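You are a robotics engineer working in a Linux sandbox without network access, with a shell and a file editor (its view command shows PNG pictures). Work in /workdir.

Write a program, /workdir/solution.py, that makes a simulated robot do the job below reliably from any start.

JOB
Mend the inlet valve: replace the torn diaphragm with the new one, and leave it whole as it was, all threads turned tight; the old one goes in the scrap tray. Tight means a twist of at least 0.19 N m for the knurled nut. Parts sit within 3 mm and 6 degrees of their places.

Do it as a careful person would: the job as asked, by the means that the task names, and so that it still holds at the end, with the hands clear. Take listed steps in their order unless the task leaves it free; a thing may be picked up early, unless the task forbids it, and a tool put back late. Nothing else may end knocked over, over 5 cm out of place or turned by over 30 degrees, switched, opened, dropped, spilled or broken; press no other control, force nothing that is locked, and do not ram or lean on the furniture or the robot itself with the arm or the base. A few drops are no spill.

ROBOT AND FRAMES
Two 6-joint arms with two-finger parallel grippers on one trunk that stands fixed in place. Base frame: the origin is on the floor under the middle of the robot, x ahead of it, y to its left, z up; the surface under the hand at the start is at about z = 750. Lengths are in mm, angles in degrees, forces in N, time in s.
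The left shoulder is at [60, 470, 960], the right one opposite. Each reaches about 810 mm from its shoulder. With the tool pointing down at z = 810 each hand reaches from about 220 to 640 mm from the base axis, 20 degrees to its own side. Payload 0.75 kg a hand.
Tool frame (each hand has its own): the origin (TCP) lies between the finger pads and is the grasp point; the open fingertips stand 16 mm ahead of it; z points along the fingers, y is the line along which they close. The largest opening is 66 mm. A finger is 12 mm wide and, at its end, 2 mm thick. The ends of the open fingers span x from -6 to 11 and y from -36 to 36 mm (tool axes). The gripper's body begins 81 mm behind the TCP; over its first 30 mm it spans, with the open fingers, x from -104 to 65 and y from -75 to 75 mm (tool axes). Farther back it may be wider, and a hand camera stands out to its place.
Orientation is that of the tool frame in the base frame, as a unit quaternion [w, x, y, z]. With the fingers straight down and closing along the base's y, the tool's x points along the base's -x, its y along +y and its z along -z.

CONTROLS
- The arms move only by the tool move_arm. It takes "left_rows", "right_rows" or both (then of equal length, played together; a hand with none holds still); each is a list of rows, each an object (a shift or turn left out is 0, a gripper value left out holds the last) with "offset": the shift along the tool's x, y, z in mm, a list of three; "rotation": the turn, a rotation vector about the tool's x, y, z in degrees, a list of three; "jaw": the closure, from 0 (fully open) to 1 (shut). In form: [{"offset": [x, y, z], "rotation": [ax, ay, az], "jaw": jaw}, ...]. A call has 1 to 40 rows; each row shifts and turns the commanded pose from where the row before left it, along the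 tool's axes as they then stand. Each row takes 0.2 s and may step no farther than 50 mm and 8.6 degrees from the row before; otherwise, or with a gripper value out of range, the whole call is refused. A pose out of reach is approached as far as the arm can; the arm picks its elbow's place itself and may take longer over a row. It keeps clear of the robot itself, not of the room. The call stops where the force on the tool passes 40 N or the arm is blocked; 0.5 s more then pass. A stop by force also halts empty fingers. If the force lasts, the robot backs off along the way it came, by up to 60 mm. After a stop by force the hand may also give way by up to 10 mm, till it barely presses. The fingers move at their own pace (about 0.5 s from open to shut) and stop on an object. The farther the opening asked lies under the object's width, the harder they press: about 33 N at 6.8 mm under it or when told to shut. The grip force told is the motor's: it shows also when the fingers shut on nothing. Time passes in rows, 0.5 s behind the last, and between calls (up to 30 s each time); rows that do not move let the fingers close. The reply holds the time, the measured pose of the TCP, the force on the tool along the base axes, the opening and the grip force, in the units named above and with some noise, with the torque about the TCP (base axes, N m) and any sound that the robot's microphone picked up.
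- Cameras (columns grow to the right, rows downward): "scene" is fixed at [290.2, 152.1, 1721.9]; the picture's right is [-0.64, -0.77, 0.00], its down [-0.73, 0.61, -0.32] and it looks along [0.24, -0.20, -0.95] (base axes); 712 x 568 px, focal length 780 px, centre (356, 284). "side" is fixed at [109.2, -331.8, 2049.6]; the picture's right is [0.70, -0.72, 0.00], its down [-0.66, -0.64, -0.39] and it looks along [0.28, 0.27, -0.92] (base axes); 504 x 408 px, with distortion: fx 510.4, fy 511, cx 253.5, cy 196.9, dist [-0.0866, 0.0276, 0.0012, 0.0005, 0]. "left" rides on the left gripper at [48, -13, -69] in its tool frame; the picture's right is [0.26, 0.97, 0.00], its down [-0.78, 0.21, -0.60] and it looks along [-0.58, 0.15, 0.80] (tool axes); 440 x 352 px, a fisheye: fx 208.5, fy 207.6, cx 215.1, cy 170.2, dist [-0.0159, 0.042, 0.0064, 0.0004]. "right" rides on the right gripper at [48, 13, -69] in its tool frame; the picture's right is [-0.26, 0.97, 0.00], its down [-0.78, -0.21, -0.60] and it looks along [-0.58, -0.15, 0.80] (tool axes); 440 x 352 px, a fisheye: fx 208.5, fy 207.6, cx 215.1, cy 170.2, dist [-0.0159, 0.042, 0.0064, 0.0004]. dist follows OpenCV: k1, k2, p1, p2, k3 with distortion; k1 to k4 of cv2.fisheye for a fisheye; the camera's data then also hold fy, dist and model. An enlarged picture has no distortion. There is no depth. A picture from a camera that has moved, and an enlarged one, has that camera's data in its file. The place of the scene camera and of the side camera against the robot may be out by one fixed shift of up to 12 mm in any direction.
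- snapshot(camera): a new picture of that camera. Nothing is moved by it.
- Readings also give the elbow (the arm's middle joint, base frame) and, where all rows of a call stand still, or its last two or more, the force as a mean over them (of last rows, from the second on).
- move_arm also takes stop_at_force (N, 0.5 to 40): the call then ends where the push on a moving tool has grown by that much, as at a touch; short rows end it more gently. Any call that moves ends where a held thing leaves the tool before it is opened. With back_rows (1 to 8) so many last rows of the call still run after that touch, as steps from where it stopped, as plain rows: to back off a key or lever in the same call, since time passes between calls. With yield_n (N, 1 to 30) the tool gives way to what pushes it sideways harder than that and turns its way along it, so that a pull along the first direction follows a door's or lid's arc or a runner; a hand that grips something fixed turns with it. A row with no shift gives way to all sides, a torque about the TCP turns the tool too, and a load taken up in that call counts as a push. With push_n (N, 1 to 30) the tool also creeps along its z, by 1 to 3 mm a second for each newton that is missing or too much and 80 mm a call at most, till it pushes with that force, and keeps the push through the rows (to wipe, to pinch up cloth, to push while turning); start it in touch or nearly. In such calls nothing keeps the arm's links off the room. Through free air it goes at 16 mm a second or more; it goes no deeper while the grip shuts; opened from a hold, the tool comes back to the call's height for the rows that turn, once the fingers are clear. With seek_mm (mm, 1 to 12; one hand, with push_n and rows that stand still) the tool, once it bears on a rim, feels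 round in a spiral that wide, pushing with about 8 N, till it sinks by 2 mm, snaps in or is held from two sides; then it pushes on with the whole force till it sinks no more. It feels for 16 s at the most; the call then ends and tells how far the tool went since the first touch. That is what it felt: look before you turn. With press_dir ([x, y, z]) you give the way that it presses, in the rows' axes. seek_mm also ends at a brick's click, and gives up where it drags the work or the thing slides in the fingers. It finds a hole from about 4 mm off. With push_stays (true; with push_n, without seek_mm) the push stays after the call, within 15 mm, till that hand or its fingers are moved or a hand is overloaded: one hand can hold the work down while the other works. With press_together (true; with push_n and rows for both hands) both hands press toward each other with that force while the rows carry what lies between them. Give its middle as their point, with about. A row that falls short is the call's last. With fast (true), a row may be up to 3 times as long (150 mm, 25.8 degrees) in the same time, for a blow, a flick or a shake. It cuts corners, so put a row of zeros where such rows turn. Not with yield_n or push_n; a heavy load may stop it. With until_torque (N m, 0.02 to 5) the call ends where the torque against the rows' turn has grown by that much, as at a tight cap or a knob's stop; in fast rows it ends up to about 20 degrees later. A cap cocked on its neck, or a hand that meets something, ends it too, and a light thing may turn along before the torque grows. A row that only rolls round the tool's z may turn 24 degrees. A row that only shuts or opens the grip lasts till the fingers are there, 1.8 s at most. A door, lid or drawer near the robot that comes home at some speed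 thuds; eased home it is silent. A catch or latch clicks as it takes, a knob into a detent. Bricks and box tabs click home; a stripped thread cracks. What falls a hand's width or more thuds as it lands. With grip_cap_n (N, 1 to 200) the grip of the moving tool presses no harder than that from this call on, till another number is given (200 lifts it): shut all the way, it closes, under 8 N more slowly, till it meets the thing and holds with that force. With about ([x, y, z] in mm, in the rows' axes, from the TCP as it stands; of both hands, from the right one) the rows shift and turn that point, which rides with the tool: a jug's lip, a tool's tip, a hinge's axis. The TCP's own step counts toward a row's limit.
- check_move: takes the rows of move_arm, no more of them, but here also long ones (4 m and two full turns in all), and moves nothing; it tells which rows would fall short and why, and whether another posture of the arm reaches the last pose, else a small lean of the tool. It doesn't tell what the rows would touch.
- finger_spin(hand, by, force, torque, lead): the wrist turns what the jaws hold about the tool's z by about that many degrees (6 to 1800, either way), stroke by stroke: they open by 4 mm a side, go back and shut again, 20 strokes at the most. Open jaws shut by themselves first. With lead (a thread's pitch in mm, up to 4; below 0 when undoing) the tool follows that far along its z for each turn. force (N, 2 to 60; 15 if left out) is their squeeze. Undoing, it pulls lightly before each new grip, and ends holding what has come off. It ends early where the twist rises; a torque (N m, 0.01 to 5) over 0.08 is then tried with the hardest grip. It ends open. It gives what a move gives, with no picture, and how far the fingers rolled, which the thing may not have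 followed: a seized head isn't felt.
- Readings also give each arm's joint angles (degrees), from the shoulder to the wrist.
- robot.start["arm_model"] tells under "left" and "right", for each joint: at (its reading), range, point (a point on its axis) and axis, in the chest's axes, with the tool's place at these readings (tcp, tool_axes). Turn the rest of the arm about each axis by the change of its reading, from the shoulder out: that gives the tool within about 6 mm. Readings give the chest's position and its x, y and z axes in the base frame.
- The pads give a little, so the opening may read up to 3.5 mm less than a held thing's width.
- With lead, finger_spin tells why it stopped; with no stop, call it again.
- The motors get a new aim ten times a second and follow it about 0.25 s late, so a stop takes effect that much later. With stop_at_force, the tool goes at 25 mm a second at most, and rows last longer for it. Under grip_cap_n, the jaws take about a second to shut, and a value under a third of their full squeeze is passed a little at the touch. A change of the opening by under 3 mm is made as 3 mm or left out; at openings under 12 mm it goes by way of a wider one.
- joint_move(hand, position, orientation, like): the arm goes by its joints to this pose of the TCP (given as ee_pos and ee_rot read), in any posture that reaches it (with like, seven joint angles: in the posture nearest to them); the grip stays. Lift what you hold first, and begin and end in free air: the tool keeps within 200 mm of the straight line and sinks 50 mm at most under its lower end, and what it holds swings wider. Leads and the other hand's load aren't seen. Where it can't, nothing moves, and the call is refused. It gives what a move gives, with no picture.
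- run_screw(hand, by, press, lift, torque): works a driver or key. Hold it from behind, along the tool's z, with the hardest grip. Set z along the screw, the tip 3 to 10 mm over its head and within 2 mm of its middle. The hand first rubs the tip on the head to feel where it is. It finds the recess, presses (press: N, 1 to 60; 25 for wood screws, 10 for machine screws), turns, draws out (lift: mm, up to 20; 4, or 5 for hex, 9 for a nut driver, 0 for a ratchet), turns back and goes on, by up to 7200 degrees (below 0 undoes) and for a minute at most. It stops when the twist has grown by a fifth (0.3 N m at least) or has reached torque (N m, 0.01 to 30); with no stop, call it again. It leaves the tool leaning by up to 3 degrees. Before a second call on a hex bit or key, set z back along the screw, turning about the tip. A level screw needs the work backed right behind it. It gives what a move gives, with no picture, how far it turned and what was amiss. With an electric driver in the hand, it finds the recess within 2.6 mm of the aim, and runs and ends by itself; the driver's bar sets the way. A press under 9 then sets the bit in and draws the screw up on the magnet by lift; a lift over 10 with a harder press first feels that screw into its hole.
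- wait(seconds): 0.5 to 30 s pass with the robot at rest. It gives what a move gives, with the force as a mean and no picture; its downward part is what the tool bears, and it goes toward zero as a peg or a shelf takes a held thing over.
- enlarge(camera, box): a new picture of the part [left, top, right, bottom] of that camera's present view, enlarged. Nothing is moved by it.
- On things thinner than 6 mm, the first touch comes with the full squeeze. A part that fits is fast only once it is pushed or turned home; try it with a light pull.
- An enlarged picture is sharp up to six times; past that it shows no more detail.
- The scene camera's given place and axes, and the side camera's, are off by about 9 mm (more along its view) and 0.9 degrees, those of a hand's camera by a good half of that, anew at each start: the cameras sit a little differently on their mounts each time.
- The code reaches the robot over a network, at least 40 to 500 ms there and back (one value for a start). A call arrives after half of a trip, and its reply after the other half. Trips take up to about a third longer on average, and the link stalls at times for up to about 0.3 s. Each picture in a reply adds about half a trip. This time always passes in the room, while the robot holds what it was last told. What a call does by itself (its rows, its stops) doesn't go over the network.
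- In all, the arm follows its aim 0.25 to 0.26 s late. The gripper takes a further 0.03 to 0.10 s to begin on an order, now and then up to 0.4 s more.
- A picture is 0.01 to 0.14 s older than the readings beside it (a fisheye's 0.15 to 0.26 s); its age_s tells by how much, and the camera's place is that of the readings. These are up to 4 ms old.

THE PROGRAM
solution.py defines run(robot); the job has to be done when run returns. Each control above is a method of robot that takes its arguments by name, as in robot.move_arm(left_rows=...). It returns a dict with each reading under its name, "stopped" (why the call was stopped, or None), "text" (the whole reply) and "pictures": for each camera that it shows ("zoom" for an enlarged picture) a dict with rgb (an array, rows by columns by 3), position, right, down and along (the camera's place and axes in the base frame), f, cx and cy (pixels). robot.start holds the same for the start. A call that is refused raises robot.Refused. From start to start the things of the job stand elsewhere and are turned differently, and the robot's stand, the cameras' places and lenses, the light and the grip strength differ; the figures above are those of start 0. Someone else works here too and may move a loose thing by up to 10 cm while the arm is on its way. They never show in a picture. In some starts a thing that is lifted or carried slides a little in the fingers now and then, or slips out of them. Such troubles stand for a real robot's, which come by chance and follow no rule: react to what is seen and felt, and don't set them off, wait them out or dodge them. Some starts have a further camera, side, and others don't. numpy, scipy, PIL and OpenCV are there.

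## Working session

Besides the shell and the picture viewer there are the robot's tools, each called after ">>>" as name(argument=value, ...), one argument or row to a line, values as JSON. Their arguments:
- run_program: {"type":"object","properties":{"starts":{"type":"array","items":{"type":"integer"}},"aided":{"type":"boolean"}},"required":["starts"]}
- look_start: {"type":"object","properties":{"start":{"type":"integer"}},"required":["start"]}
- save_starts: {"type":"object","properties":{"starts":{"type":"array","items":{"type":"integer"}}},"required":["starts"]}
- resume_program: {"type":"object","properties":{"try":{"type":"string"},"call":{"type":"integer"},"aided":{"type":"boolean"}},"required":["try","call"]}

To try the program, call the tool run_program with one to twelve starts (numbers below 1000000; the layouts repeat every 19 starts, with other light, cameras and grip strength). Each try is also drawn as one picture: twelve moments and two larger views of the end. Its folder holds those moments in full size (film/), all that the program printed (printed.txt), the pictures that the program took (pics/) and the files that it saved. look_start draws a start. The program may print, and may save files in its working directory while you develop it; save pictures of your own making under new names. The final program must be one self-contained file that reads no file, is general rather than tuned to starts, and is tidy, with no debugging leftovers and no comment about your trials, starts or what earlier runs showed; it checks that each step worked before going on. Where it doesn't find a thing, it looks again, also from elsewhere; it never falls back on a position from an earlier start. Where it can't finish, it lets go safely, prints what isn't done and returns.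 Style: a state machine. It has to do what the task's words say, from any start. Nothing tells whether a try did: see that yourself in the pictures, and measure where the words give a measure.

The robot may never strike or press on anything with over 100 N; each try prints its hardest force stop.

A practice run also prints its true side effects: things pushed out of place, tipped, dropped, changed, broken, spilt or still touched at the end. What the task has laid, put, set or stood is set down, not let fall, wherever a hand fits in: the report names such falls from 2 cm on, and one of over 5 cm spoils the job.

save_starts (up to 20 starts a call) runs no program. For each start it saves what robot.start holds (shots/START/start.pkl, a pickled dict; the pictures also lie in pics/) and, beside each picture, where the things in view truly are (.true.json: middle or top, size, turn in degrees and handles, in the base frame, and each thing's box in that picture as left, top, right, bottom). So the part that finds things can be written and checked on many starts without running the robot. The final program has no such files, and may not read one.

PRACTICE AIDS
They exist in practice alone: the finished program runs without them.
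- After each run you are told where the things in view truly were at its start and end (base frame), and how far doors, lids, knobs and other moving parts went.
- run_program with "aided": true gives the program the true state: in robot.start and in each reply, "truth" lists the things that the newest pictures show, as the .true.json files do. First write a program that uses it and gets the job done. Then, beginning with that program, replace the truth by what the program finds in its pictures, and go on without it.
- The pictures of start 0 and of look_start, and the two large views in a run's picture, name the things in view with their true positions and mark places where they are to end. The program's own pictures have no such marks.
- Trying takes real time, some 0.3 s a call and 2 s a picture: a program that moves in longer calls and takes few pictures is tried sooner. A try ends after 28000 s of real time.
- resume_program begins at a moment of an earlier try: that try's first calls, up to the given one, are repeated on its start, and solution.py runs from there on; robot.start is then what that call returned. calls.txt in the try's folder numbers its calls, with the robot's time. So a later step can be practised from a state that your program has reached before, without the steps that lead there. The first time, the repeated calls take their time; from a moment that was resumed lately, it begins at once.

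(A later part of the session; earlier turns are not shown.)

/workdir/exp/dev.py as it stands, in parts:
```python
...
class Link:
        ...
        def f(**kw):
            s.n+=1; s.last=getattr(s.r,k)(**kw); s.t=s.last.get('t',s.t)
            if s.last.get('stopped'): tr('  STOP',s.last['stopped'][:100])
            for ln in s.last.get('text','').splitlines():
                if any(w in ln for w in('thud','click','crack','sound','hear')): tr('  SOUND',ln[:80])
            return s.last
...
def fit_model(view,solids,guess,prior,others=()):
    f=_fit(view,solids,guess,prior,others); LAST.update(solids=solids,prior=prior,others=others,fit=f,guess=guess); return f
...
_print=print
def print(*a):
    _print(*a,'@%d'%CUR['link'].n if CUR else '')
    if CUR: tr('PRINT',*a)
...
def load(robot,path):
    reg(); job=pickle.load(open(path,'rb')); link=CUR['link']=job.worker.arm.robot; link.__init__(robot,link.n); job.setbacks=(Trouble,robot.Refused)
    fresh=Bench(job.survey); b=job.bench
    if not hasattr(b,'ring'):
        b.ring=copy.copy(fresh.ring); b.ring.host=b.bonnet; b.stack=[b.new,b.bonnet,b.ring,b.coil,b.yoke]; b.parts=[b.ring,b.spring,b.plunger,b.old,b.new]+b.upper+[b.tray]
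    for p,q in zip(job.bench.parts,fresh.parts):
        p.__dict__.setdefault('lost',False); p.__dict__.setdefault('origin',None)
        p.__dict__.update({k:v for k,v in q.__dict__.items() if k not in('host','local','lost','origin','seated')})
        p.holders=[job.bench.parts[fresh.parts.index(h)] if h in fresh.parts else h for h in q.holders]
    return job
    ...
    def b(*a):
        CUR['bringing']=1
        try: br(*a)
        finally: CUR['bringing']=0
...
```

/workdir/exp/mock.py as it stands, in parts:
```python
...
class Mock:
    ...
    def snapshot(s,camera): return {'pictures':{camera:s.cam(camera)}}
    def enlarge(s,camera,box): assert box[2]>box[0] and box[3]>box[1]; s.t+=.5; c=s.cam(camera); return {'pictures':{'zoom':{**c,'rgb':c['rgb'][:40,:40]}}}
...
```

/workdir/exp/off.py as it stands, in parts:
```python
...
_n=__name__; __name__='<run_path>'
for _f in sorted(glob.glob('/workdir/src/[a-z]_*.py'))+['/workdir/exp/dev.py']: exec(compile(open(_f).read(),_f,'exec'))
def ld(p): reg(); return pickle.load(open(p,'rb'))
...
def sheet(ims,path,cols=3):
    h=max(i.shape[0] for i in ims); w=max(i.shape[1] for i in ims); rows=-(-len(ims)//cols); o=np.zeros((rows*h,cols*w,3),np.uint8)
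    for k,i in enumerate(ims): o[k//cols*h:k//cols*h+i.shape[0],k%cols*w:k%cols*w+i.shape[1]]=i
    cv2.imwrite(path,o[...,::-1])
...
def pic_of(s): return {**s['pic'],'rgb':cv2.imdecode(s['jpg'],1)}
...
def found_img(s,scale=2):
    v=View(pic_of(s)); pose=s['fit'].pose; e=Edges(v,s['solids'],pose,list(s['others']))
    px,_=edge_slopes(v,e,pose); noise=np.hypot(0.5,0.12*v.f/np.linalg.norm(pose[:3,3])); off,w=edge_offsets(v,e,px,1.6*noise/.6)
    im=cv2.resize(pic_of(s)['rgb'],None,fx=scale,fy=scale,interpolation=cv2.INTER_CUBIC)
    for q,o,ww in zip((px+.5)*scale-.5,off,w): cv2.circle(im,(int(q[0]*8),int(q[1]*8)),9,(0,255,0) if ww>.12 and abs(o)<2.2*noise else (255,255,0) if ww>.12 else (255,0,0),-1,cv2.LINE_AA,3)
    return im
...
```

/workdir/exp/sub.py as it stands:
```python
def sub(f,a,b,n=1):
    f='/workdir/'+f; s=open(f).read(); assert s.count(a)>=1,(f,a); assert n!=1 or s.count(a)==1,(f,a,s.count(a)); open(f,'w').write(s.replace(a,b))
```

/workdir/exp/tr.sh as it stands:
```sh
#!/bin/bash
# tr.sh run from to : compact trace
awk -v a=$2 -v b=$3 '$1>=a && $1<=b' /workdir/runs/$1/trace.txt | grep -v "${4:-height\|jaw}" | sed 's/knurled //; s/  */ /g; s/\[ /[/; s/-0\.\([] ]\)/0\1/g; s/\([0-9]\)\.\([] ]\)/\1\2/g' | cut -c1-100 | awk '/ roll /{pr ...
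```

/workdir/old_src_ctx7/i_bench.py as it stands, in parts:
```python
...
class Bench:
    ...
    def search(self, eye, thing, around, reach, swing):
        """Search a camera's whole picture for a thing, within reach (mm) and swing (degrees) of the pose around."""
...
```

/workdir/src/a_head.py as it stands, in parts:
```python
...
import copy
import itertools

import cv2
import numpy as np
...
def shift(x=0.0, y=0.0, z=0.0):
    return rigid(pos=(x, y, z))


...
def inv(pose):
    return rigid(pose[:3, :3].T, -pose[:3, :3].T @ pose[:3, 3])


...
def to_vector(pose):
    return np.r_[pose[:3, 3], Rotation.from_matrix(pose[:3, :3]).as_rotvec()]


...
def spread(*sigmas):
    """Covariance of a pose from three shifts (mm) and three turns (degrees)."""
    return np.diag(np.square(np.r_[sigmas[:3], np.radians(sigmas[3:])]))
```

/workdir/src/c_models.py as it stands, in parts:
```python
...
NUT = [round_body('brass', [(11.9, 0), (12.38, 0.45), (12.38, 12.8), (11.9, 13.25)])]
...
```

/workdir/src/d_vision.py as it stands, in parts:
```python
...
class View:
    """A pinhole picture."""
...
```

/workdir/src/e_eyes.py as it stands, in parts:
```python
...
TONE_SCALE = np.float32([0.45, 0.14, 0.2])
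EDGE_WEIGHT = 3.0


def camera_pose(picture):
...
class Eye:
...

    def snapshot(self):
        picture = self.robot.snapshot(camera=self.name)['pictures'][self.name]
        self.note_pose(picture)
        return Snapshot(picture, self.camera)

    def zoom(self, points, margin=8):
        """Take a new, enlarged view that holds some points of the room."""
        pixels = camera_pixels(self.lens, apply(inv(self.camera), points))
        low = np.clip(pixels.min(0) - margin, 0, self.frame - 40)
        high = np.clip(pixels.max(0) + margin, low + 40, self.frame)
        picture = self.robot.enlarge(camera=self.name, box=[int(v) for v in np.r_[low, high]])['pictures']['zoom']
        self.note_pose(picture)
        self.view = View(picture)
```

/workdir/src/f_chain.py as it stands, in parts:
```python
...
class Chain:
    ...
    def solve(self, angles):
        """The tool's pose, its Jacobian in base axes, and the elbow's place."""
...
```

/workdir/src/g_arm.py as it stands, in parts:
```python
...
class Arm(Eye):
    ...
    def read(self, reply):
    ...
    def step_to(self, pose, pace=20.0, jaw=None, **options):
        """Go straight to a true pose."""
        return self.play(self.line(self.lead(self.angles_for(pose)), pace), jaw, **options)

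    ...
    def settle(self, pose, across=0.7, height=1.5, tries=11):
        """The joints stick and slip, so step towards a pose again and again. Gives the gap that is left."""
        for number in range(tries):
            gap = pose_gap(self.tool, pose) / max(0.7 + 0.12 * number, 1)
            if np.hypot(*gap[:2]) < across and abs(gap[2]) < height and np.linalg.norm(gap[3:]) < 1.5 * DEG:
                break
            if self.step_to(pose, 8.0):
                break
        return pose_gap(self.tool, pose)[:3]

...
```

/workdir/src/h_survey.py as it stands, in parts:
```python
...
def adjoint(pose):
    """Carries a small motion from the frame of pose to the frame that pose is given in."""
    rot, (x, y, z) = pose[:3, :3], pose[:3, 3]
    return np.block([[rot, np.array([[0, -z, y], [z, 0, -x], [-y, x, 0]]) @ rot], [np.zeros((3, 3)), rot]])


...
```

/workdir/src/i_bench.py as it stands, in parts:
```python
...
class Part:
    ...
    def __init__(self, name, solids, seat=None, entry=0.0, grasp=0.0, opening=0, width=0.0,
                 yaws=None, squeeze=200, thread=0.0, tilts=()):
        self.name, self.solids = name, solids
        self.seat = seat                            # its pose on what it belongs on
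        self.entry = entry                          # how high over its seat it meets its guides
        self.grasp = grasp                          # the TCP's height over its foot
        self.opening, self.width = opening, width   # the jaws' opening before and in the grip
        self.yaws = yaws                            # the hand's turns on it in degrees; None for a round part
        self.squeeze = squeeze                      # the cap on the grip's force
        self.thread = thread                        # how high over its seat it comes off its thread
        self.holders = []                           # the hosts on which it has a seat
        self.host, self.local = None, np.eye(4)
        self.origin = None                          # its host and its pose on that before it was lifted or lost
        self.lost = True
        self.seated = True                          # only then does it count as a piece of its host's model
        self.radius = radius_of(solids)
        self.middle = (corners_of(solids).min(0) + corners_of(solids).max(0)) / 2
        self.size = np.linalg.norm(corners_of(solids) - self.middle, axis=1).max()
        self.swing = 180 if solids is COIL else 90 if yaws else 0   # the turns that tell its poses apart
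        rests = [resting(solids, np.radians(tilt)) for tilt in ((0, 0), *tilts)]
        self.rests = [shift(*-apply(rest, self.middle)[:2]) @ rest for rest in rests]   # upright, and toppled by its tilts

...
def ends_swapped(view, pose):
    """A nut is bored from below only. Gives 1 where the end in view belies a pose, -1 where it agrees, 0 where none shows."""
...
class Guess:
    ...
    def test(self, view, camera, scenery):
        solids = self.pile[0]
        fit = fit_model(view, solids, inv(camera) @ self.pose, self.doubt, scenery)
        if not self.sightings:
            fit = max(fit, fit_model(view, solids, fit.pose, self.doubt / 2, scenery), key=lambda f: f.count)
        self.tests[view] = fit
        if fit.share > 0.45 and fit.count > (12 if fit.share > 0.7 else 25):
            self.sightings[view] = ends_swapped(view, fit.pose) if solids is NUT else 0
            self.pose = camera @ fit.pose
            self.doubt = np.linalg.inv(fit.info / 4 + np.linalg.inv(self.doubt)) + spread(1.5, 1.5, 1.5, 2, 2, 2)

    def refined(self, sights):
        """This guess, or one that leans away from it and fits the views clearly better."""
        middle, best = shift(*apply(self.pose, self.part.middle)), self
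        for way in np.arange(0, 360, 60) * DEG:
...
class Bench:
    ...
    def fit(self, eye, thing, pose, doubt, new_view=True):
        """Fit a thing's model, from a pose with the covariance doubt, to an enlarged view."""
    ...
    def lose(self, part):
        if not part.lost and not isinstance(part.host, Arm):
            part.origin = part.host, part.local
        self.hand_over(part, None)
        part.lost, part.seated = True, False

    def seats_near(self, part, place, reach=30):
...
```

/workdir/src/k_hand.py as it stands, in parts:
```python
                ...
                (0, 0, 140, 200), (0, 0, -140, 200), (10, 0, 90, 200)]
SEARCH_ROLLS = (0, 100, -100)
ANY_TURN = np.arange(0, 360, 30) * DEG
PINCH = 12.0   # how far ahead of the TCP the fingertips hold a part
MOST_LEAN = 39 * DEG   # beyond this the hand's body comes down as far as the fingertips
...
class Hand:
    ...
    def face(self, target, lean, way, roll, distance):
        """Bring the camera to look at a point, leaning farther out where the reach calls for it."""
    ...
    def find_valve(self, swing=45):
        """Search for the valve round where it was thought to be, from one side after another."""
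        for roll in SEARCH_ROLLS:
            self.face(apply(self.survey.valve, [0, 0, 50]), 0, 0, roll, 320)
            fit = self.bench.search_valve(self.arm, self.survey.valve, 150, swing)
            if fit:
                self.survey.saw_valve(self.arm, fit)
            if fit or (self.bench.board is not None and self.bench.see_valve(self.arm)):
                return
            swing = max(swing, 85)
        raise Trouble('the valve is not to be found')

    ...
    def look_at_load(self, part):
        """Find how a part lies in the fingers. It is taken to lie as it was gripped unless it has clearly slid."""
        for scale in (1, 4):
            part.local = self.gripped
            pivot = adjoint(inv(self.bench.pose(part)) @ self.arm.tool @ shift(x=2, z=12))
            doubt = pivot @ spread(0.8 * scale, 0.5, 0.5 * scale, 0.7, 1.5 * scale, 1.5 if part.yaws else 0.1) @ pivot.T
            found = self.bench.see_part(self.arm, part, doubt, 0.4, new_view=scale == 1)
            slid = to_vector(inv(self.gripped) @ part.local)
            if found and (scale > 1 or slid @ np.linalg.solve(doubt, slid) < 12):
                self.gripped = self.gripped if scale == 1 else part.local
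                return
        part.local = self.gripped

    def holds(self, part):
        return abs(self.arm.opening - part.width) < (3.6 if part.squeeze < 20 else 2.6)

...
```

```bash
cd /workdir; exp/tr.sh 062_start154 113 260 'height\|see#\|settle' | cut -c1-80 | awk '/shove/{n++; if(n%3) next} {print}'; cat > /tmp/a.py <<'E'
exec(open('/workdir/exp/off.py').read())
ims=[]
for run,ids in (('062_start156',[63,64]),('062_start150',[115]),('062_start151',[196])):
    S=ld(f'/workdir/runs/{run}/shots.pkl'); ims+=[found_img(S[i],.75) for i in ids]
sheet(ims,'/tmp/o.png',4)
E
python3 -W ignore /tmp/a.py
```

```text
 113 exam#1 284/0.87/L0; 160/0.95/L142; -9/0.48/L134
 116 exam#1 497/0.82/L0; 98/0.30/L142; -122/0.16/L134
 119 exam#1 706/0.82/L0; 33/0.28/L142; -251/0.09/L134
 119 refined 33 -> 460 [488 -224 763] lean 179 yaw -136
 119 refined 706 -> 706 [488 -224 758] lean 0 yaw 2
 119 FOUND new diaphragm [488 -224 758] lean 0 yaw 2 on None 706 0.85
 119 === STATE bring_near t 201
 119 DRAG [487 -46 759] [457 -71 759]
 134 jaw 0 56.4
 137 shove [-13 -11 0] [455.3 -19.2 803.5] [0 -7 -4] yaw 135.8
 140 shove [-17 -15 1] [453 -20.1 804.1] [27 30 0] yaw 134.5
 141 STOP stopped in row 1 (right hand): the force on the tool passed its limit 
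 143 jaw 66.0 66.0
 146 dragged [3 36.3 0.2 0 0 1.1]
 146 DRAG [484 -46 759] [454 -66 759]
 158 jaw 0 56.1
 160 shove [-12 -8 1] [453.1 -20.6 803 ] [27 28 -4] yaw 136.6
 163 shove [-18 -12 2] [452.6 -20.7 803.1] [11 14 2] yaw 136.7
 166 shove [-23 -17 5] [452.2 -21.1 803.3] [20 27 0] yaw 136.6
 169 shove [-24 -19 6] [451.9 -21.3 803.5] [22 28 -2] yaw 136.6
 172 shove [-24 -19 6] [451.7 -21.5 803.4] [17 21 -2] yaw 136.6
 174 jaw 66.0 66.0
 177 dragged [8 34.3 0.3 0 0 0.2]
 177 DRAG [483 -47 760] [458 -72 760]
 194 jaw 0 56.4
 197 shove [-12 -12 0] [451.8 -20.2 803 ] [5 1 -6] yaw 136.8
 200 shove [-14 -15 -2] [447.6 -23.5 803.4] [24 29 -1] yaw 135.2
 202 STOP stopped in row 1 (right hand): the force on the tool passed its limit 
 204 jaw 66.0 66.0
 207 dragged [0.8 28.9 0 0 0 -0.6]
 207 spot torn diaphragm [300 20 751]
 207 spot yoke [460 -424 751]
 207 spot bonnet [300 -144 751]
 207 spot coil [300 -252 751]
 207 spot nut [432 -284 760]
 207 spot nut [264 -52 751]
 207 === STATE take_off_nuts t 306
 207 DRAG [478 -51 760] [458 -71 760]
 220 jaw 0 55.8
 221 shove [-9 -8 2] [448.2 -23.7 802.6] [22 25 -4] yaw 137.3
 224 shove [-13 -13 -2] [446 -24.8 802.6] [24 28 0] yaw 136.5
 226 STOP stopped in row 1 (right hand): the force on the tool passed its limit 
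 228 jaw 66.0 66.0
 231 dragged [-1.5 24.3 -0.1 0 0 -0.5]
 231 DRAG [474 -52 760] [454 -67 760]
 243 jaw 0 56.1
 244 shove [-10 -7 2] [443.9 -24.9 802.8] [0 -7 -9] yaw 136.1
 247 shove [-12 -12 -3] [438.5 -25.7 802.8] [23 29 -1] yaw 134.4
 250 shove [-17 -16 -2] [438.2 -26.6 803.2] [26 29 -1] yaw 134.3
 251 STOP stopped in row 1 (right hand): the force on the tool passed its limit 
 253 jaw 66.0 66.0
 256 dragged [1.5 16.9 -0.3 0 0 -2.3]
 256 DRAG [467 -56 760] [457 -71 760]
```

View /tmp/o.png

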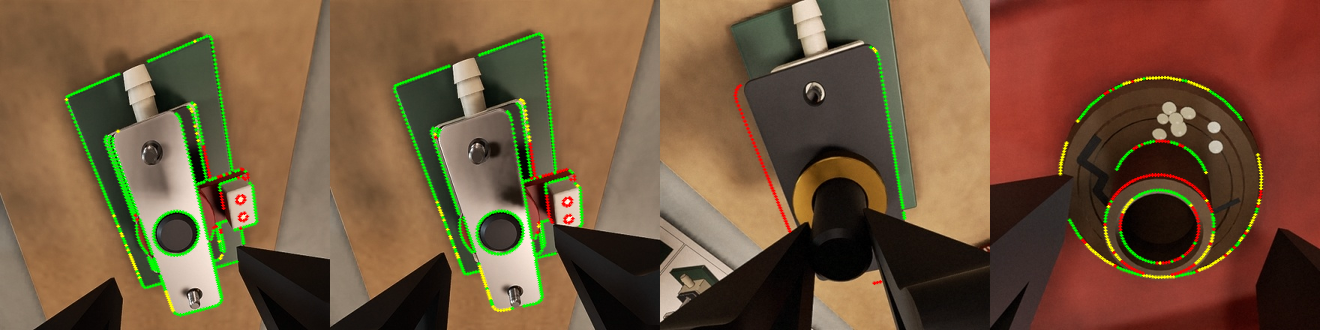

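```bash
cd /workdir; cat > /tmp/a.py <<'E'
import glob,re,numpy as np,json
rows=[]
for d in glob.glob('runs/04[36]_*')+glob.glob('runs/050_*')+glob.glob('runs/062_*'):
    C=[l.split() for l in open(d+'/calls.txt') if l[0].isdigit()]
    rt=np.median([float(b[1])-float(a[1]) for a,b in zip(C,C[1:]) if b[3]=='enlarge' and a[3]=='move_arm'])
    age=np.mean([json.load(open(f))['age_s'] for f in glob.glob(d+'/pics/[234]*_zoom.json')])
    z=[];n=None
    for l in open(d+'/trace.txt'):
        if 'PICK' in l: n=0
        m=re.search(r'see#.* n\d+ \[(.*)\]',l)
        if m and n is not None:
            n+=1
            if n==2: z.append(float(m[1].split()[2])); n=None
    if z: rows.append((rt/3-age,rt,age,np.mean(z),np.min(z),d[5:]))
for r in sorted(rows)[:14]+sorted(rows)[14::5]: print('%.2f rt %.2f age %.2f  mean dz %.1f min %.1f %s'%r)
E
python3 /tmp/a.py
```

```text
-0.17 rt 0.10 age 0.20  mean dz 0.3 min -2.0 062_start148
nan rt 0.10 age nan  mean dz -0.1 min -2.6 043_start101
nan rt 0.10 age nan  mean dz 0.2 min -1.8 043_start100
nan rt 0.20 age nan  mean dz 0.1 min -1.3 046_start120
nan rt 0.30 age nan  mean dz 0.2 min -0.4 043_start108
nan rt 0.20 age nan  mean dz 0.0 min -0.4 043_start109
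nan rt 0.20 age nan  mean dz 0.1 min -1.0 046_start114
nan rt 0.10 age nan  mean dz -0.1 min -1.5 043_start110
nan rt 0.20 age nan  mean dz 0.1 min -0.4 046_start105
nan rt 0.30 age nan  mean dz 0.1 min -0.7 043_start102
nan rt 0.20 age nan  mean dz 0.0 min -0.9 043_start103
nan rt 0.10 age nan  mean dz 0.1 min -4.8 043_start111
nan rt 0.30 age nan  mean dz -0.0 min -0.8 046_start115
nan rt 0.20 age nan  mean dz 0.2 min -0.5 046_start109
nan rt 0.20 age nan  mean dz 0.3 min -0.6 043_start106
nan rt 0.30 age nan  mean dz 0.0 min -0.8 046_start113
nan rt 0.30 age nan  mean dz 0.0 min -0.5 043_start107
nan rt 0.30 age nan  mean dz 0.1 min -0.6 050_start127
nan rt 0.10 age nan  mean dz 0.0 min -1.3 050_start123
-0.18 rt 0.10 age 0.22  mean dz 0.1 min -2.9 062_start149
-0.12 rt 0.30 age 0.22  mean dz -0.1 min -1.5 062_start153
numpy/_core/fromnumeric.py:3860: RuntimeWarning: Mean of empty slice.
  return _methods._mean(a, axis=axis, dtype=dtype,
numpy/_core/_methods.py:144: RuntimeWarning: invalid value encountered in scalar divide
  ret = ret.dtype.type(ret / rcount)
```

```bash
cd /workdir; cat > /tmp/a.py <<'E'
import sys
exec(open('/workdir/exp/off.py').read())
for run in sys.argv[1:]:
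    S=ld(f'/workdir/runs/{run}/shots.pkl'); n=0
    for i,s in enumerate(S):
        if not s['tag'].endswith('@hand') or S[i-1]['call']==s['call']: continue
        n+=1; f1=s['fit']
        if f1.share>0.75: continue
        v=View(pic_of(s)); g=s['guess']; pivot=adjoint(inv(g)@inv(s['mount'])@shift(x=2,z=12))
        d=pivot@spread(3.2,.5,4.5,.7,6,1.5 if s['tag'][:3] in('bon','coi','yok') else .1)@pivot.T
        f2=fit_model(v,s['solids'],g,d,s['others']); f2=max(f2,fit_model(v,s['solids'],f2.pose,d/4,s['others']),key=lambda f:f.share)
        m=to_vector(inv(f1.pose)@f2.pose)/U
        if f2.share>f1.share+0.08: _print(run[4:],i,s['tag'][:-5],'%.2f n%d -> %.2f n%d'%(f1.share,f1.count,f2.share,f2.count),m.round(1))
E
ls -d runs/050_* runs/062_* | xargs -n1 basename | xargs -P2 -n12 python3 -W ignore /tmp/a.py | sed 's/  */ /g'
```

```text
start146 63 knurled nut 0.48 n102 -> 0.67 n142 [-0.2 0.7 1.4 0. 0. 0. ]
start146 64 knurled nut 0.47 n99 -> 0.60 n119 [-0.2 0.9 1.5 0.3 0.1 -0. ]
start147 93 plunger 0.37 n72 -> 0.51 n98 [-0.1 0. -0.2 0. -0. -0. ]
start147 159 knurled nut 0.57 n116 -> 0.72 n146 [ 0.2 -0.1 -0.4 0. -0. -0. ]
start148 47 knurled nut 0.69 n151 -> 0.78 n170 [ 0.1 0.7 1. 0.3 -0. 0. ]
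start148 66 knurled nut 0.52 n101 -> 0.68 n131 [ 0.2 0.8 1.4 -1.4 -0.2 -0. ]
start148 97 torn diaphragm 0.30 n96 -> 0.42 n114 [-4.6 -0.7 -7. -0.6 2.2 -0. ]
start148 104 new diaphragm 0.66 n185 -> 0.74 n216 [-0.4 -0.1 1.5 0.5 -1.1 0. ]
start148 107 new diaphragm 0.55 n133 -> 0.65 n165 [-0.6 0. 1.8 0.6 -1.2 0. ]
start148 137 knurled nut 0.57 n106 -> 0.69 n129 [-0.1 0.2 0.5 -0.7 -1.3 0. ]
start148 140 knurled nut 0.64 n118 -> 0.77 n144 [-0.2 0.2 0.5 0.1 0.1 0. ]
start148 142 knurled nut 0.68 n125 -> 0.78 n151 [-0.4 0.4 0.7 0.3 0.5 -0. ]
start149 71 knurled nut 0.68 n136 -> 0.80 n161 [ 0.1 0.3 0.5 -1. 0.1 -0. ]
start149 81 coil 0.12 n38 -> 0.61 n193 [-0.9 1.8 6. 1.3 -0. 3.4]
start149 97 plunger 0.41 n71 -> 0.54 n92 [ 0.6 0.1 1.4 0.1 0.9 -0. ]
start149 108 new diaphragm 0.60 n170 -> 0.76 n234 [ 0.2 -0.7 2.6 2. 1.1 -0. ]
start149 111 new diaphragm 0.57 n149 -> 0.76 n198 [ 0.2 -0.6 2.3 1.8 1. 0. ]
start149 163 knurled nut 0.66 n143 -> 0.80 n159 [ 0.1 0.3 0.6 -1.9 -0. -0. ]
start149 194 torn diaphragm 0.32 n121 -> 0.51 n173 [ 1.2 1.1 -2.8 2.1 -3.5 -0.1]
start150 68 knurled nut 0.61 n125 -> 0.70 n144 [ 0.1 0.5 0.9 -0.6 -0.4 0. ]
start150 73 yoke 0.69 n117 -> 0.77 n176 [ 0. 0.1 0.1 -0.1 -0.1 -0.2]
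start150 98 torn diaphragm 0.38 n116 -> 0.54 n141 [-4.4 -0.5 -4.4 -1.2 4.4 0. ]
start150 112 bonnet 0.51 n54 -> 0.97 n104 [ -0.4 -0.9 -10.1 -0.5 -0. 0.1]
start150 115 bonnet 0.51 n53 -> 0.97 n104 [ 0.3 -0.9 -9.9 -0.6 -0.3 0. ]
start150 117 bonnet 0.51 n54 -> 0.97 n104 [-0.5 -0.9 -9.8 -0.6 0.2 0. ]
start150 119 bonnet 0.46 n49 -> 1.00 n115 [-2.6 -0.8 -9.6 -0.5 2.8 -0.2]
start150 121 bonnet 0.48 n50 -> 0.99 n112 [-2. -0.8 -9.6 -0.5 2.1 -0.2]
start150 123 bonnet 0.46 n49 -> 1.00 n152 [-3.5 -0.8 -9.4 -0.4 3.5 -0.3]
start150 125 bonnet 0.51 n54 -> 0.99 n110 [-0.6 -0.8 -9.5 -0.5 0.8 -0. ]
start150 127 bonnet 0.49 n51 -> 1.00 n150 [-4.6 -0.8 -9.2 -0.5 4.5 -0.4]
start150 129 bonnet 0.50 n53 -> 0.97 n103 [-0.4 -0.8 -9.4 -0.4 0.1 0. ]
start150 131 bonnet 0.51 n53 -> 0.97 n104 [-0.5 -0.8 -9.4 -0.5 0.1 0. ]
start150 133 bonnet 0.46 n49 -> 1.00 n113 [-3. -0.8 -9.1 -0.4 3.1 -0.3]
start150 134 bonnet 0.52 n55 -> 0.84 n132 [-4.7 -0.8 -9. -0.2 5. -0.4]
start151 69 knurled nut 0.62 n123 -> 0.71 n140 [ 0.2 0.3 0.6 -1. 0.3 0.1]
start151 84 bonnet 0.62 n61 -> 0.99 n103 [-0.5 0.2 2.9 0. 1.5 -0.2]
start151 85 bonnet 0.70 n70 -> 1.00 n106 [-0.5 0.2 2.5 0.1 2.2 -0.3]
start151 114 bonnet 0.65 n65 -> 1.00 n105 [-0.6 0.3 3.2 -0.1 2.3 -0.4]
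start151 117 bonnet 0.58 n57 -> 0.99 n101 [-0.5 0.3 3.6 0.2 1.2 -0.1]
start151 126 coil 0.60 n201 -> 0.82 n277 [ 0.3 0.8 0.6 0.1 -0. -0.2]
start151 127 coil 0.68 n228 -> 0.78 n258 [ 0.1 0.2 0.2 -0.3 0.4 -0.2]
start151 147 knurled nut 0.61 n134 -> 0.71 n157 [-0. 0.3 0.9 -2.5 0. 0. ]
start151 165 knurled nut 0.57 n113 -> 0.74 n160 [ 0.6 0.4 1.3 -1. 0.5 -0. ]
start151 168 knurled nut 0.50 n98 -> 0.67 n131 [ 0.8 0.5 1.6 -0.5 0.1 -0. ]
start152 49 knurled nut 0.42 n98 -> 0.65 n146 [-0.2 1.4 2.5 -0.2 0. -0. ]
start152 50 knurled nut 0.40 n93 -> 0.64 n148 [-0.2 1.6 2.7 1.5 0.3 -0. ]
start152 100 torn diaphragm 0.35 n101 -> 0.46 n112 [-5.1 -1.1 -7.1 -0.6 2.4 -0. ]
start152 106 new diaphragm 0.59 n195 -> 0.67 n221 [-0.4 0. 1.6 0.6 -1.1 0. ]
start152 136 yoke 0.67 n197 -> 0.77 n226 [ 0. -0.1 0.6 -0.2 -0.4 -0.1]
start152 146 knurled nut 0.51 n117 -> 0.59 n136 [-0.1 0.5 0.8 -0.5 -0.4 -0. ]
start152 149 knurled nut 0.61 n138 -> 0.70 n159 [-0.2 0.4 0.7 1. 0.6 -0. ]
start152 155 knurled nut 0.61 n138 -> 0.70 n156 [ 0. 0.1 0.5 -1.7 -1. -0. ]
start152 198 torn diaphragm 0.47 n171 -> 0.61 n217 [ 0.1 1.6 -2.4 -0.2 -0. -0. ]
start153 41 knurled nut 0.49 n91 -> 0.77 n144 [ 1. 1. 2.3 -0. -0.2 0. ]
start154 69 knurled nut 0.47 n102 -> 0.72 n144 [ 0.8 0.8 1.7 1.4 -1. -0.1]
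start154 70 knurled nut 0.47 n101 -> 0.61 n121 [ 1.1 0.8 2.1 0.9 -0.7 -0. ]
start154 88 knurled nut 0.64 n116 -> 0.77 n139 [ 0.4 0.3 0.8 0.6 -0.5 -0. ]
start154 126 new diaphragm 0.50 n134 -> 0.76 n177 [ 1.4 0.4 -3.9 0.4 -1.7 -0. ]
start154 128 new diaphragm 0.56 n140 -> 0.82 n199 [ 0.8 0.1 -3.2 -1.1 1.3 0. ]
start154 130 new diaphragm 0.49 n140 -> 0.77 n196 [ 1.3 0.5 -3.7 0.5 -1.8 0. ]
start154 132 new diaphragm 0.44 n115 -> 0.81 n198 [ 1.2 0.4 -3.7 0.5 -1.7 -0. ]
start154 134 new diaphragm 0.45 n116 -> 0.78 n195 [ 1.3 0.4 -3.7 1. -1.8 0. ]
start154 136 new diaphragm 0.40 n106 -> 0.72 n183 [ 1.4 0.6 -4.4 1.5 -2.6 0. ]
start154 170 knurled nut 0.63 n128 -> 0.72 n149 [-0.3 -0.3 -0.5 -0.1 0.1 -0. ]
start155 65 yoke 0.73 n123 -> 0.90 n172 [-1.1 0.7 -1.9 0.1 1.2 0.5]
start155 84 plunger 0.43 n50 -> 0.54 n61 [-1.2 0.2 -2.1 -0.1 -0.3 -0. ]
start155 131 knurled nut 0.69 n127 -> 0.83 n148 [ 0.1 -0.2 -0.4 -0.2 -0. 0. ]
start155 149 knurled nut 0.60 n115 -> 0.78 n142 [-0.3 -0.6 -0.9 -0.4 0.2 0. ]
start155 174 torn diaphragm 0.34 n120 -> 0.50 n165 [ 0. 1.8 -4.4 -1.4 0.6 0.1]
start156 78 bonnet 0.58 n65 -> 1.00 n62 [-0.4 -0.8 3.2 -0.6 2.1 0.5]
start156 79 bonnet 0.65 n70 -> 1.00 n112 [-0.6 0.4 3. 0.3 2.7 -0.5]
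start156 88 plunger 0.52 n74 -> 0.61 n86 [-0.4 -0. -1. -0. -0.2 -0. ]
start156 95 torn diaphragm 0.31 n104 -> 0.42 n129 [-4.3 -0.8 -6.6 -0.6 2.1 -0. ]
start156 100 new diaphragm 0.47 n165 -> 0.68 n244 [-0.8 0.2 3.1 -0.1 -1.9 0. ]
start156 103 new diaphragm 0.45 n141 -> 0.63 n215 [-1. 0.5 3.1 0.4 -1.8 0. ]
start156 108 bonnet 0.66 n95 -> 1.00 n103 [ 0.4 0.7 4.3 0.4 -0.3 0. ]
start156 111 bonnet 0.66 n95 -> 1.00 n104 [ 0.2 0.7 4.4 0.5 0.3 -0. ]
start156 116 coil 0.63 n197 -> 0.77 n244 [ 0.4 0.2 2.3 0.8 0.7 -0. ]
start156 125 yoke 0.68 n180 -> 0.89 n242 [ 2. 0.2 3.3 -0.3 -2. 0.2]
start156 135 knurled nut 0.63 n138 -> 0.71 n155 [-0. -0.6 -0.6 -2. -0. 0. ]
start156 156 knurled nut 0.54 n121 -> 0.63 n143 [ 0. 0.6 0.9 -0.9 -0.1 -0. ]
start157 93 torn diaphragm 0.41 n129 -> 0.52 n137 [-4.9 0.5 -8.8 -0.1 0.3 0. ]
start122 144 knurled nut 0.50 n98 -> 0.59 n117 [ 0.1 -0.7 -0.9 -1. -0.5 -0. ]
start122 166 knurled nut 0.62 n126 -> 0.70 n142 [ 0.3 0. -0.3 0.7 -1.2 -0. ]
start123 50 knurled nut 0.59 n120 -> 0.71 n142 [-0.3 0. -0.5 -0.3 -0.8 0.1]
start123 70 knurled nut 0.45 n95 -> 0.56 n117 [ 0.1 -0. 0.1 0.1 0.3 0.1]
start123 93 plunger 0.41 n77 -> 0.53 n102 [-0.3 -0. 1.3 0.2 -1.4 -0. ]
start123 158 knurled nut 0.54 n113 -> 0.67 n142 [0.4 0.1 0.7 0.5 0.6 0.1]
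start123 161 knurled nut 0.53 n111 -> 0.69 n137 [ 0.4 -0. 0.7 0.8 1.3 -0. ]
start123 165 knurled nut 0.55 n114 -> 0.63 n127 [ 0.4 -0.2 1. 0.6 1. -0. ]
start123 167 knurled nut 0.53 n111 -> 0.62 n120 [ 0.5 -0.1 1.2 1.5 2.5 -0. ]
start124 87 plunger 0.57 n110 -> 0.74 n103 [-0.6 0. -1.8 0.6 -0.5 -0. ]
start124 90 plunger 0.45 n88 -> 0.60 n82 [-2.9 0. -8.2 1.1 -2.2 -0. ]
start124 97 torn diaphragm 0.37 n136 -> 0.47 n160 [-0.6 0.2 -2.8 0.3 -1.7 -0.1]
start125 76 knurled nut 0.57 n109 -> 0.67 n130 [ 0.3 -0.1 0.3 -0.2 0.4 0.1]
start125 82 yoke 0.68 n114 -> 0.83 n158 [ 0.4 0.4 -1.4 0.3 -1.3 -0.1]
start125 100 plunger 0.58 n91 -> 0.68 n72 [-3.9 1.3 -2.7 2.6 11.1 0. ]
start126 195 torn diaphragm 0.46 n180 -> 0.57 n187 [ 3.9 2. -10.7 -1.4 1.8 -0.1]
start127 90 plunger 0.49 n92 -> 0.58 n109 [-0.2 -0. -0.3 0. 0.1 -0. ]
start127 120 coil 0.25 n84 -> 0.72 n201 [ -1. -0.8 -15. -0.9 -0.2 -1.8]
start127 147 knurled nut 0.51 n95 -> 0.60 n124 [ 0.5 -0. -0.6 -0.2 -1.6 0. ]
start127 149 knurled nut 0.44 n83 -> 0.69 n128 [ 0.7 -0.2 -1.4 -0.2 -0.3 0. ]
start127 151 knurled nut 0.48 n90 -> 0.70 n130 [ 0.8 -0.1 -1.2 -0.1 -1.2 0. ]
start127 169 knurled nut 0.56 n120 -> 0.72 n152 [ 0.1 -0.5 -0.8 -0. 0.1 -0. ]
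start127 194 torn diaphragm 0.37 n143 -> 0.46 n168 [ 0.1 2.2 -4.7 -1. 0.1 0. ]
start128 92 torn diaphragm 0.36 n126 -> 0.49 n156 [-4.4 -1. -3.3 -3.1 9.7 -0.1]
start128 137 knurled nut 0.59 n131 -> 0.71 n156 [ 0. -0.4 -0.6 0.1 0.2 -0. ]
start128 140 knurled nut 0.54 n117 -> 0.63 n132 [ 0.1 -0.7 -1.4 -1.4 -0.6 -0. ]
start128 184 torn diaphragm 0.30 n100 -> 0.40 n123 [-0.2 1.9 -5.5 -1.8 -0.2 -0. ]
start129 93 plunger 0.39 n41 -> 0.58 n61 [-1.6 0.2 -3.3 -0.2 -0.4 0. ]
start129 148 knurled nut 0.44 n92 -> 0.68 n142 [ 0.4 -0.7 -0.3 -7.1 -4.1 -0. ]
start130 91 plunger 0.65 n109 -> 0.77 n129 [ 0.5 -0. 1.4 0.2 0.9 -0. ]
start130 106 new diaphragm 0.56 n158 -> 0.72 n220 [ 0.2 -0.9 2.8 -0. -0.2 -0. ]
start130 109 new diaphragm 0.50 n128 -> 0.64 n176 [ 0.1 -0.8 3.4 1. 0.2 0. ]
start130 122 coil 0.59 n169 -> 0.79 n245 [ 0.2 0.1 2.1 0.8 0.7 -0. ]
start130 143 knurled nut 0.61 n133 -> 0.76 n165 [ 0.2 0.3 0.7 -1.8 -0.1 -0. ]
start130 190 torn diaphragm 0.32 n118 -> 0.45 n169 [-0.6 0.4 1.1 -2.4 4.4 0.1]
start130 193 torn diaphragm 0.42 n155 -> 0.57 n204 [ 0.4 0.8 -1. -0.1 0.5 -0. ]
start131 47 knurled nut 0.31 n57 -> 0.63 n126 [-0.1 1.6 5.6 1.7 0.6 -0.1]
start131 78 coil 0.74 n205 -> 0.83 n230 [-0. -0. 0. -0. 0. 0.1]
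start131 133 yoke 0.61 n183 -> 0.73 n224 [-0.3 -0.3 1.3 -0.7 0.8 0.2]
start131 135 yoke 0.54 n156 -> 0.70 n213 [-0.4 -0.1 2. -0.3 -1.5 0.3]
start131 140 knurled nut 0.46 n104 -> 0.65 n146 [ 0. 0.6 1.6 -1.1 -0.7 -0. ]
start131 163 knurled nut 0.53 n109 -> 0.62 n129 [-0.1 0.3 0.6 -0.3 -0.2 -0.1]
start132 47 knurled nut 0.58 n132 -> 0.72 n164 [ 0.2 0.2 0.4 0.1 0.1 -0. ]
start132 48 knurled nut 0.59 n135 -> 0.67 n153 [ 0.1 0.2 0.4 0.2 -0. -0. ]
start132 97 torn diaphragm 0.29 n101 -> 0.39 n123 [-0.9 -0.2 -3.8 0.8 -2.2 -0. ]
start132 156 knurled nut 0.58 n125 -> 0.69 n148 [ 0.2 0.1 0.8 -2.1 1.2 0. ]
```

```bash
cd /workdir; cat > /tmp/e.py <<'E'
exec(open('/workdir/exp/sub.py').read())
sub('src/a_head.py',"import itertools\n","import itertools\nimport time\n")
sub('src/e_eyes.py',"EDGE_WEIGHT = 3.0\n","EDGE_WEIGHT = 3.0\nPICTURE_AGE = 0.3   # a picture is up to this many seconds older than its readings, so the arm rests as long before it\n")
sub('src/e_eyes.py',"""    def snapshot(self):
        picture""","""    def snapshot(self):
        time.sleep(PICTURE_AGE)
        picture""")
sub('src/e_eyes.py',"""        picture = self.robot.enlarge(""","""        time.sleep(PICTURE_AGE)
        picture = self.robot.enlarge(""")
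s=open('/workdir/src/k_hand.py').read()
a=s.index("        for scale in (1, 4):\n"); z=s.index("    def holds(self, part):")
s=s[:a]+'''        def fit_within(play, along):
            pose = self.bench.pose(part)
            pivot = adjoint(inv(pose) @ self.arm.tool @ shift(x=2, z=PINCH))
            doubt = pivot @ spread(0.8 * play, 0.5, along, 0.7, 1.5 * play, 1.5 if part.yaws else 0.1) @ pivot.T
            return self.bench.fit(self.arm, part, pose, doubt, new_view=play == 1), doubt

        part.local = self.gripped
        near, doubt = fit_within(1, 0.5)
        slid = to_vector(inv(self.gripped) @ near.pose)
        stays = near.share > 0.4 and near.count > 25 and slid @ np.linalg.solve(doubt, slid) < 12
        clearly = max(near.share + 0.25, 0.7)
        for along, least in ((4.5, clearly), (2.0, clearly if stays else 0.4)):
            far = fit_within(4, along)[0] if least < 1 else near
            if far.share > least and far.count > 25:
                self.gripped = part.local = far.pose
                return
        part.local = near.pose if stays else self.gripped

'''+s[z:]
open('/workdir/src/k_hand.py','w').write(s)
sub('src/i_bench.py',"""            self.sightings[view] = ends_swapped(view, fit.pose) if solids is NUT else 0
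            self.pose = camera @ fit.pose
            self.doubt = np.linalg.inv(fit.info / 4 + np.linalg.inv(self.doubt)) + spread(1.5, 1.5, 1.5, 2, 2, 2)
""","""            self.sightings[view] = ends_swapped(view, fit.pose) if solids is NUT else 0
            tilt = to_vector(inv(self.pose) @ camera @ fit.pose)[3:]
            clearest = fit.share >= max(self.tests[other].share for other in self.sightings)
            if clearest or tilt @ np.linalg.solve(self.doubt[3:, 3:], tilt) < 9:   # a poorer view doesn't overrule a better one
                self.pose = camera @ fit.pose
                self.doubt = np.linalg.inv(fit.info / 4 + np.linalg.inv(self.doubt)) + spread(1.5, 1.5, 1.5, 2, 2, 2)
""")
sub('src/i_bench.py',"""        self.lost = True
""","""        self.lost, self.losses = True, 0
""")
sub('src/i_bench.py',"""        part.lost, part.seated = True, False
""","""        part.lost, part.losses, part.seated = True, part.losses + 1, False
""")
sub('src/k_hand.py',"""        for roll in SEARCH_ROLLS:
            self.face(place, 0, 0, roll, 200)
""","""        for roll in SEARCH_ROLLS:
            self.face(place, 0, 0, roll + FRESH_ROLLS[part.losses % len(FRESH_ROLLS)], 200)
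""")
sub('src/k_hand.py',"SEARCH_ROLLS = (0, 100, -100)\n","SEARCH_ROLLS = (0, 100, -100)\nFRESH_ROLLS = (0, 0, 35, -35)   # a part that is lost again is looked at from other sides\n")
sub('src/g_arm.py',"""            if self.step_to(pose, 8.0):
                break
""","""            if self.step_to(pose, 8.0) or self.force[2] > 24:
                break
""")
sub('exp/dev.py',"if k not in('host','local','lost','origin','seated')})","if k not in('host','local','lost','origin','seated','losses')}); p.__dict__.setdefault('losses',0)")
E
python3 /tmp/e.py; sed -n 1,12p exp/mock.py; cat > /tmp/a.py <<'E'
import sys
exec(open('/workdir/exp/off.py').read())
# how often does a settle-like free move read Fz>24?
n=0;F=[]
for d in sorted(glob.glob('/workdir/runs/062_*')+glob.glob('/workdir/runs/050_*')):
    L=ld(d+'/log.pkl'); calls={int(l.split()[0]) for l in open(d+'/trace.txt') if ' settle ' in l}
    F+=[(l[5][2],d[-3:],l[-1]) for l in L if l[-1] in calls or l[-1]+1 in calls]
F.sort(); _print(len(F),[(round(float(f)),d,c) for f,d,c in F[-25:]])
E
python3 -W ignore /tmp/a.py
```

```text
# dry test of solution.py: perfect arms, fits return their guess.  python3 exp/mock.py [start]
import sys,pickle,os,numpy as np
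os.makedirs('/tmp/mock',exist_ok=True); os.chdir('/tmp/mock')
G={'__name__':'<run_path>'}; exec(compile(open('/workdir/solution.py').read(),'solution.py','exec'),G); _print=print; globals().update({k:v for k,v in G.items() if not k.startswith('__') and k!='_print'})
class Mock:
    class Refused(Exception): pass
    def __init__(s,k):
        s.start=pickle.load(open(f'/workdir/shots/{k}/start.pkl','rb')); s.arms={h:Arm(s,h) for h in('left','right')}; s.q={h:a.angles for h,a in s.arms.items()}; s.op={h:66. for h in s.q}; s.t=0; s.a={h:q.copy() for h,q in s.q.items()}
    def reply(s,**k):
        r=dict(t=s.t,stopped=None,text='',truth=[],**k)
        for h,q in s.q.items():
            q=q-np.radians([0,-.6,-.2,0,0,0]); q=s.a[h]=np.clip(s.a[h],q-FRICTION,q+FRICTION)
2653 [(9, '157', 558), (9, '153', 627), (10, '153', 677), (10, '122', 669), (10, '146', 615), (10, '157', 541), (11, '127', 733), (11, '146', 548), (12, '151', 668), (12, '156', 634), (12, '125', 687), (12, '127', 558), (12, '154', 758), (13, '129', 478), (15, '156', 608), (17, '129', 617), (19, '150', 587), (20, '156', 609), (21, '150', 685), (35, '157', 653), (35, '157', 877), (36, '157', 793), (38, '157', 837), (39, '157', 723), (39, '157', 794)]
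```

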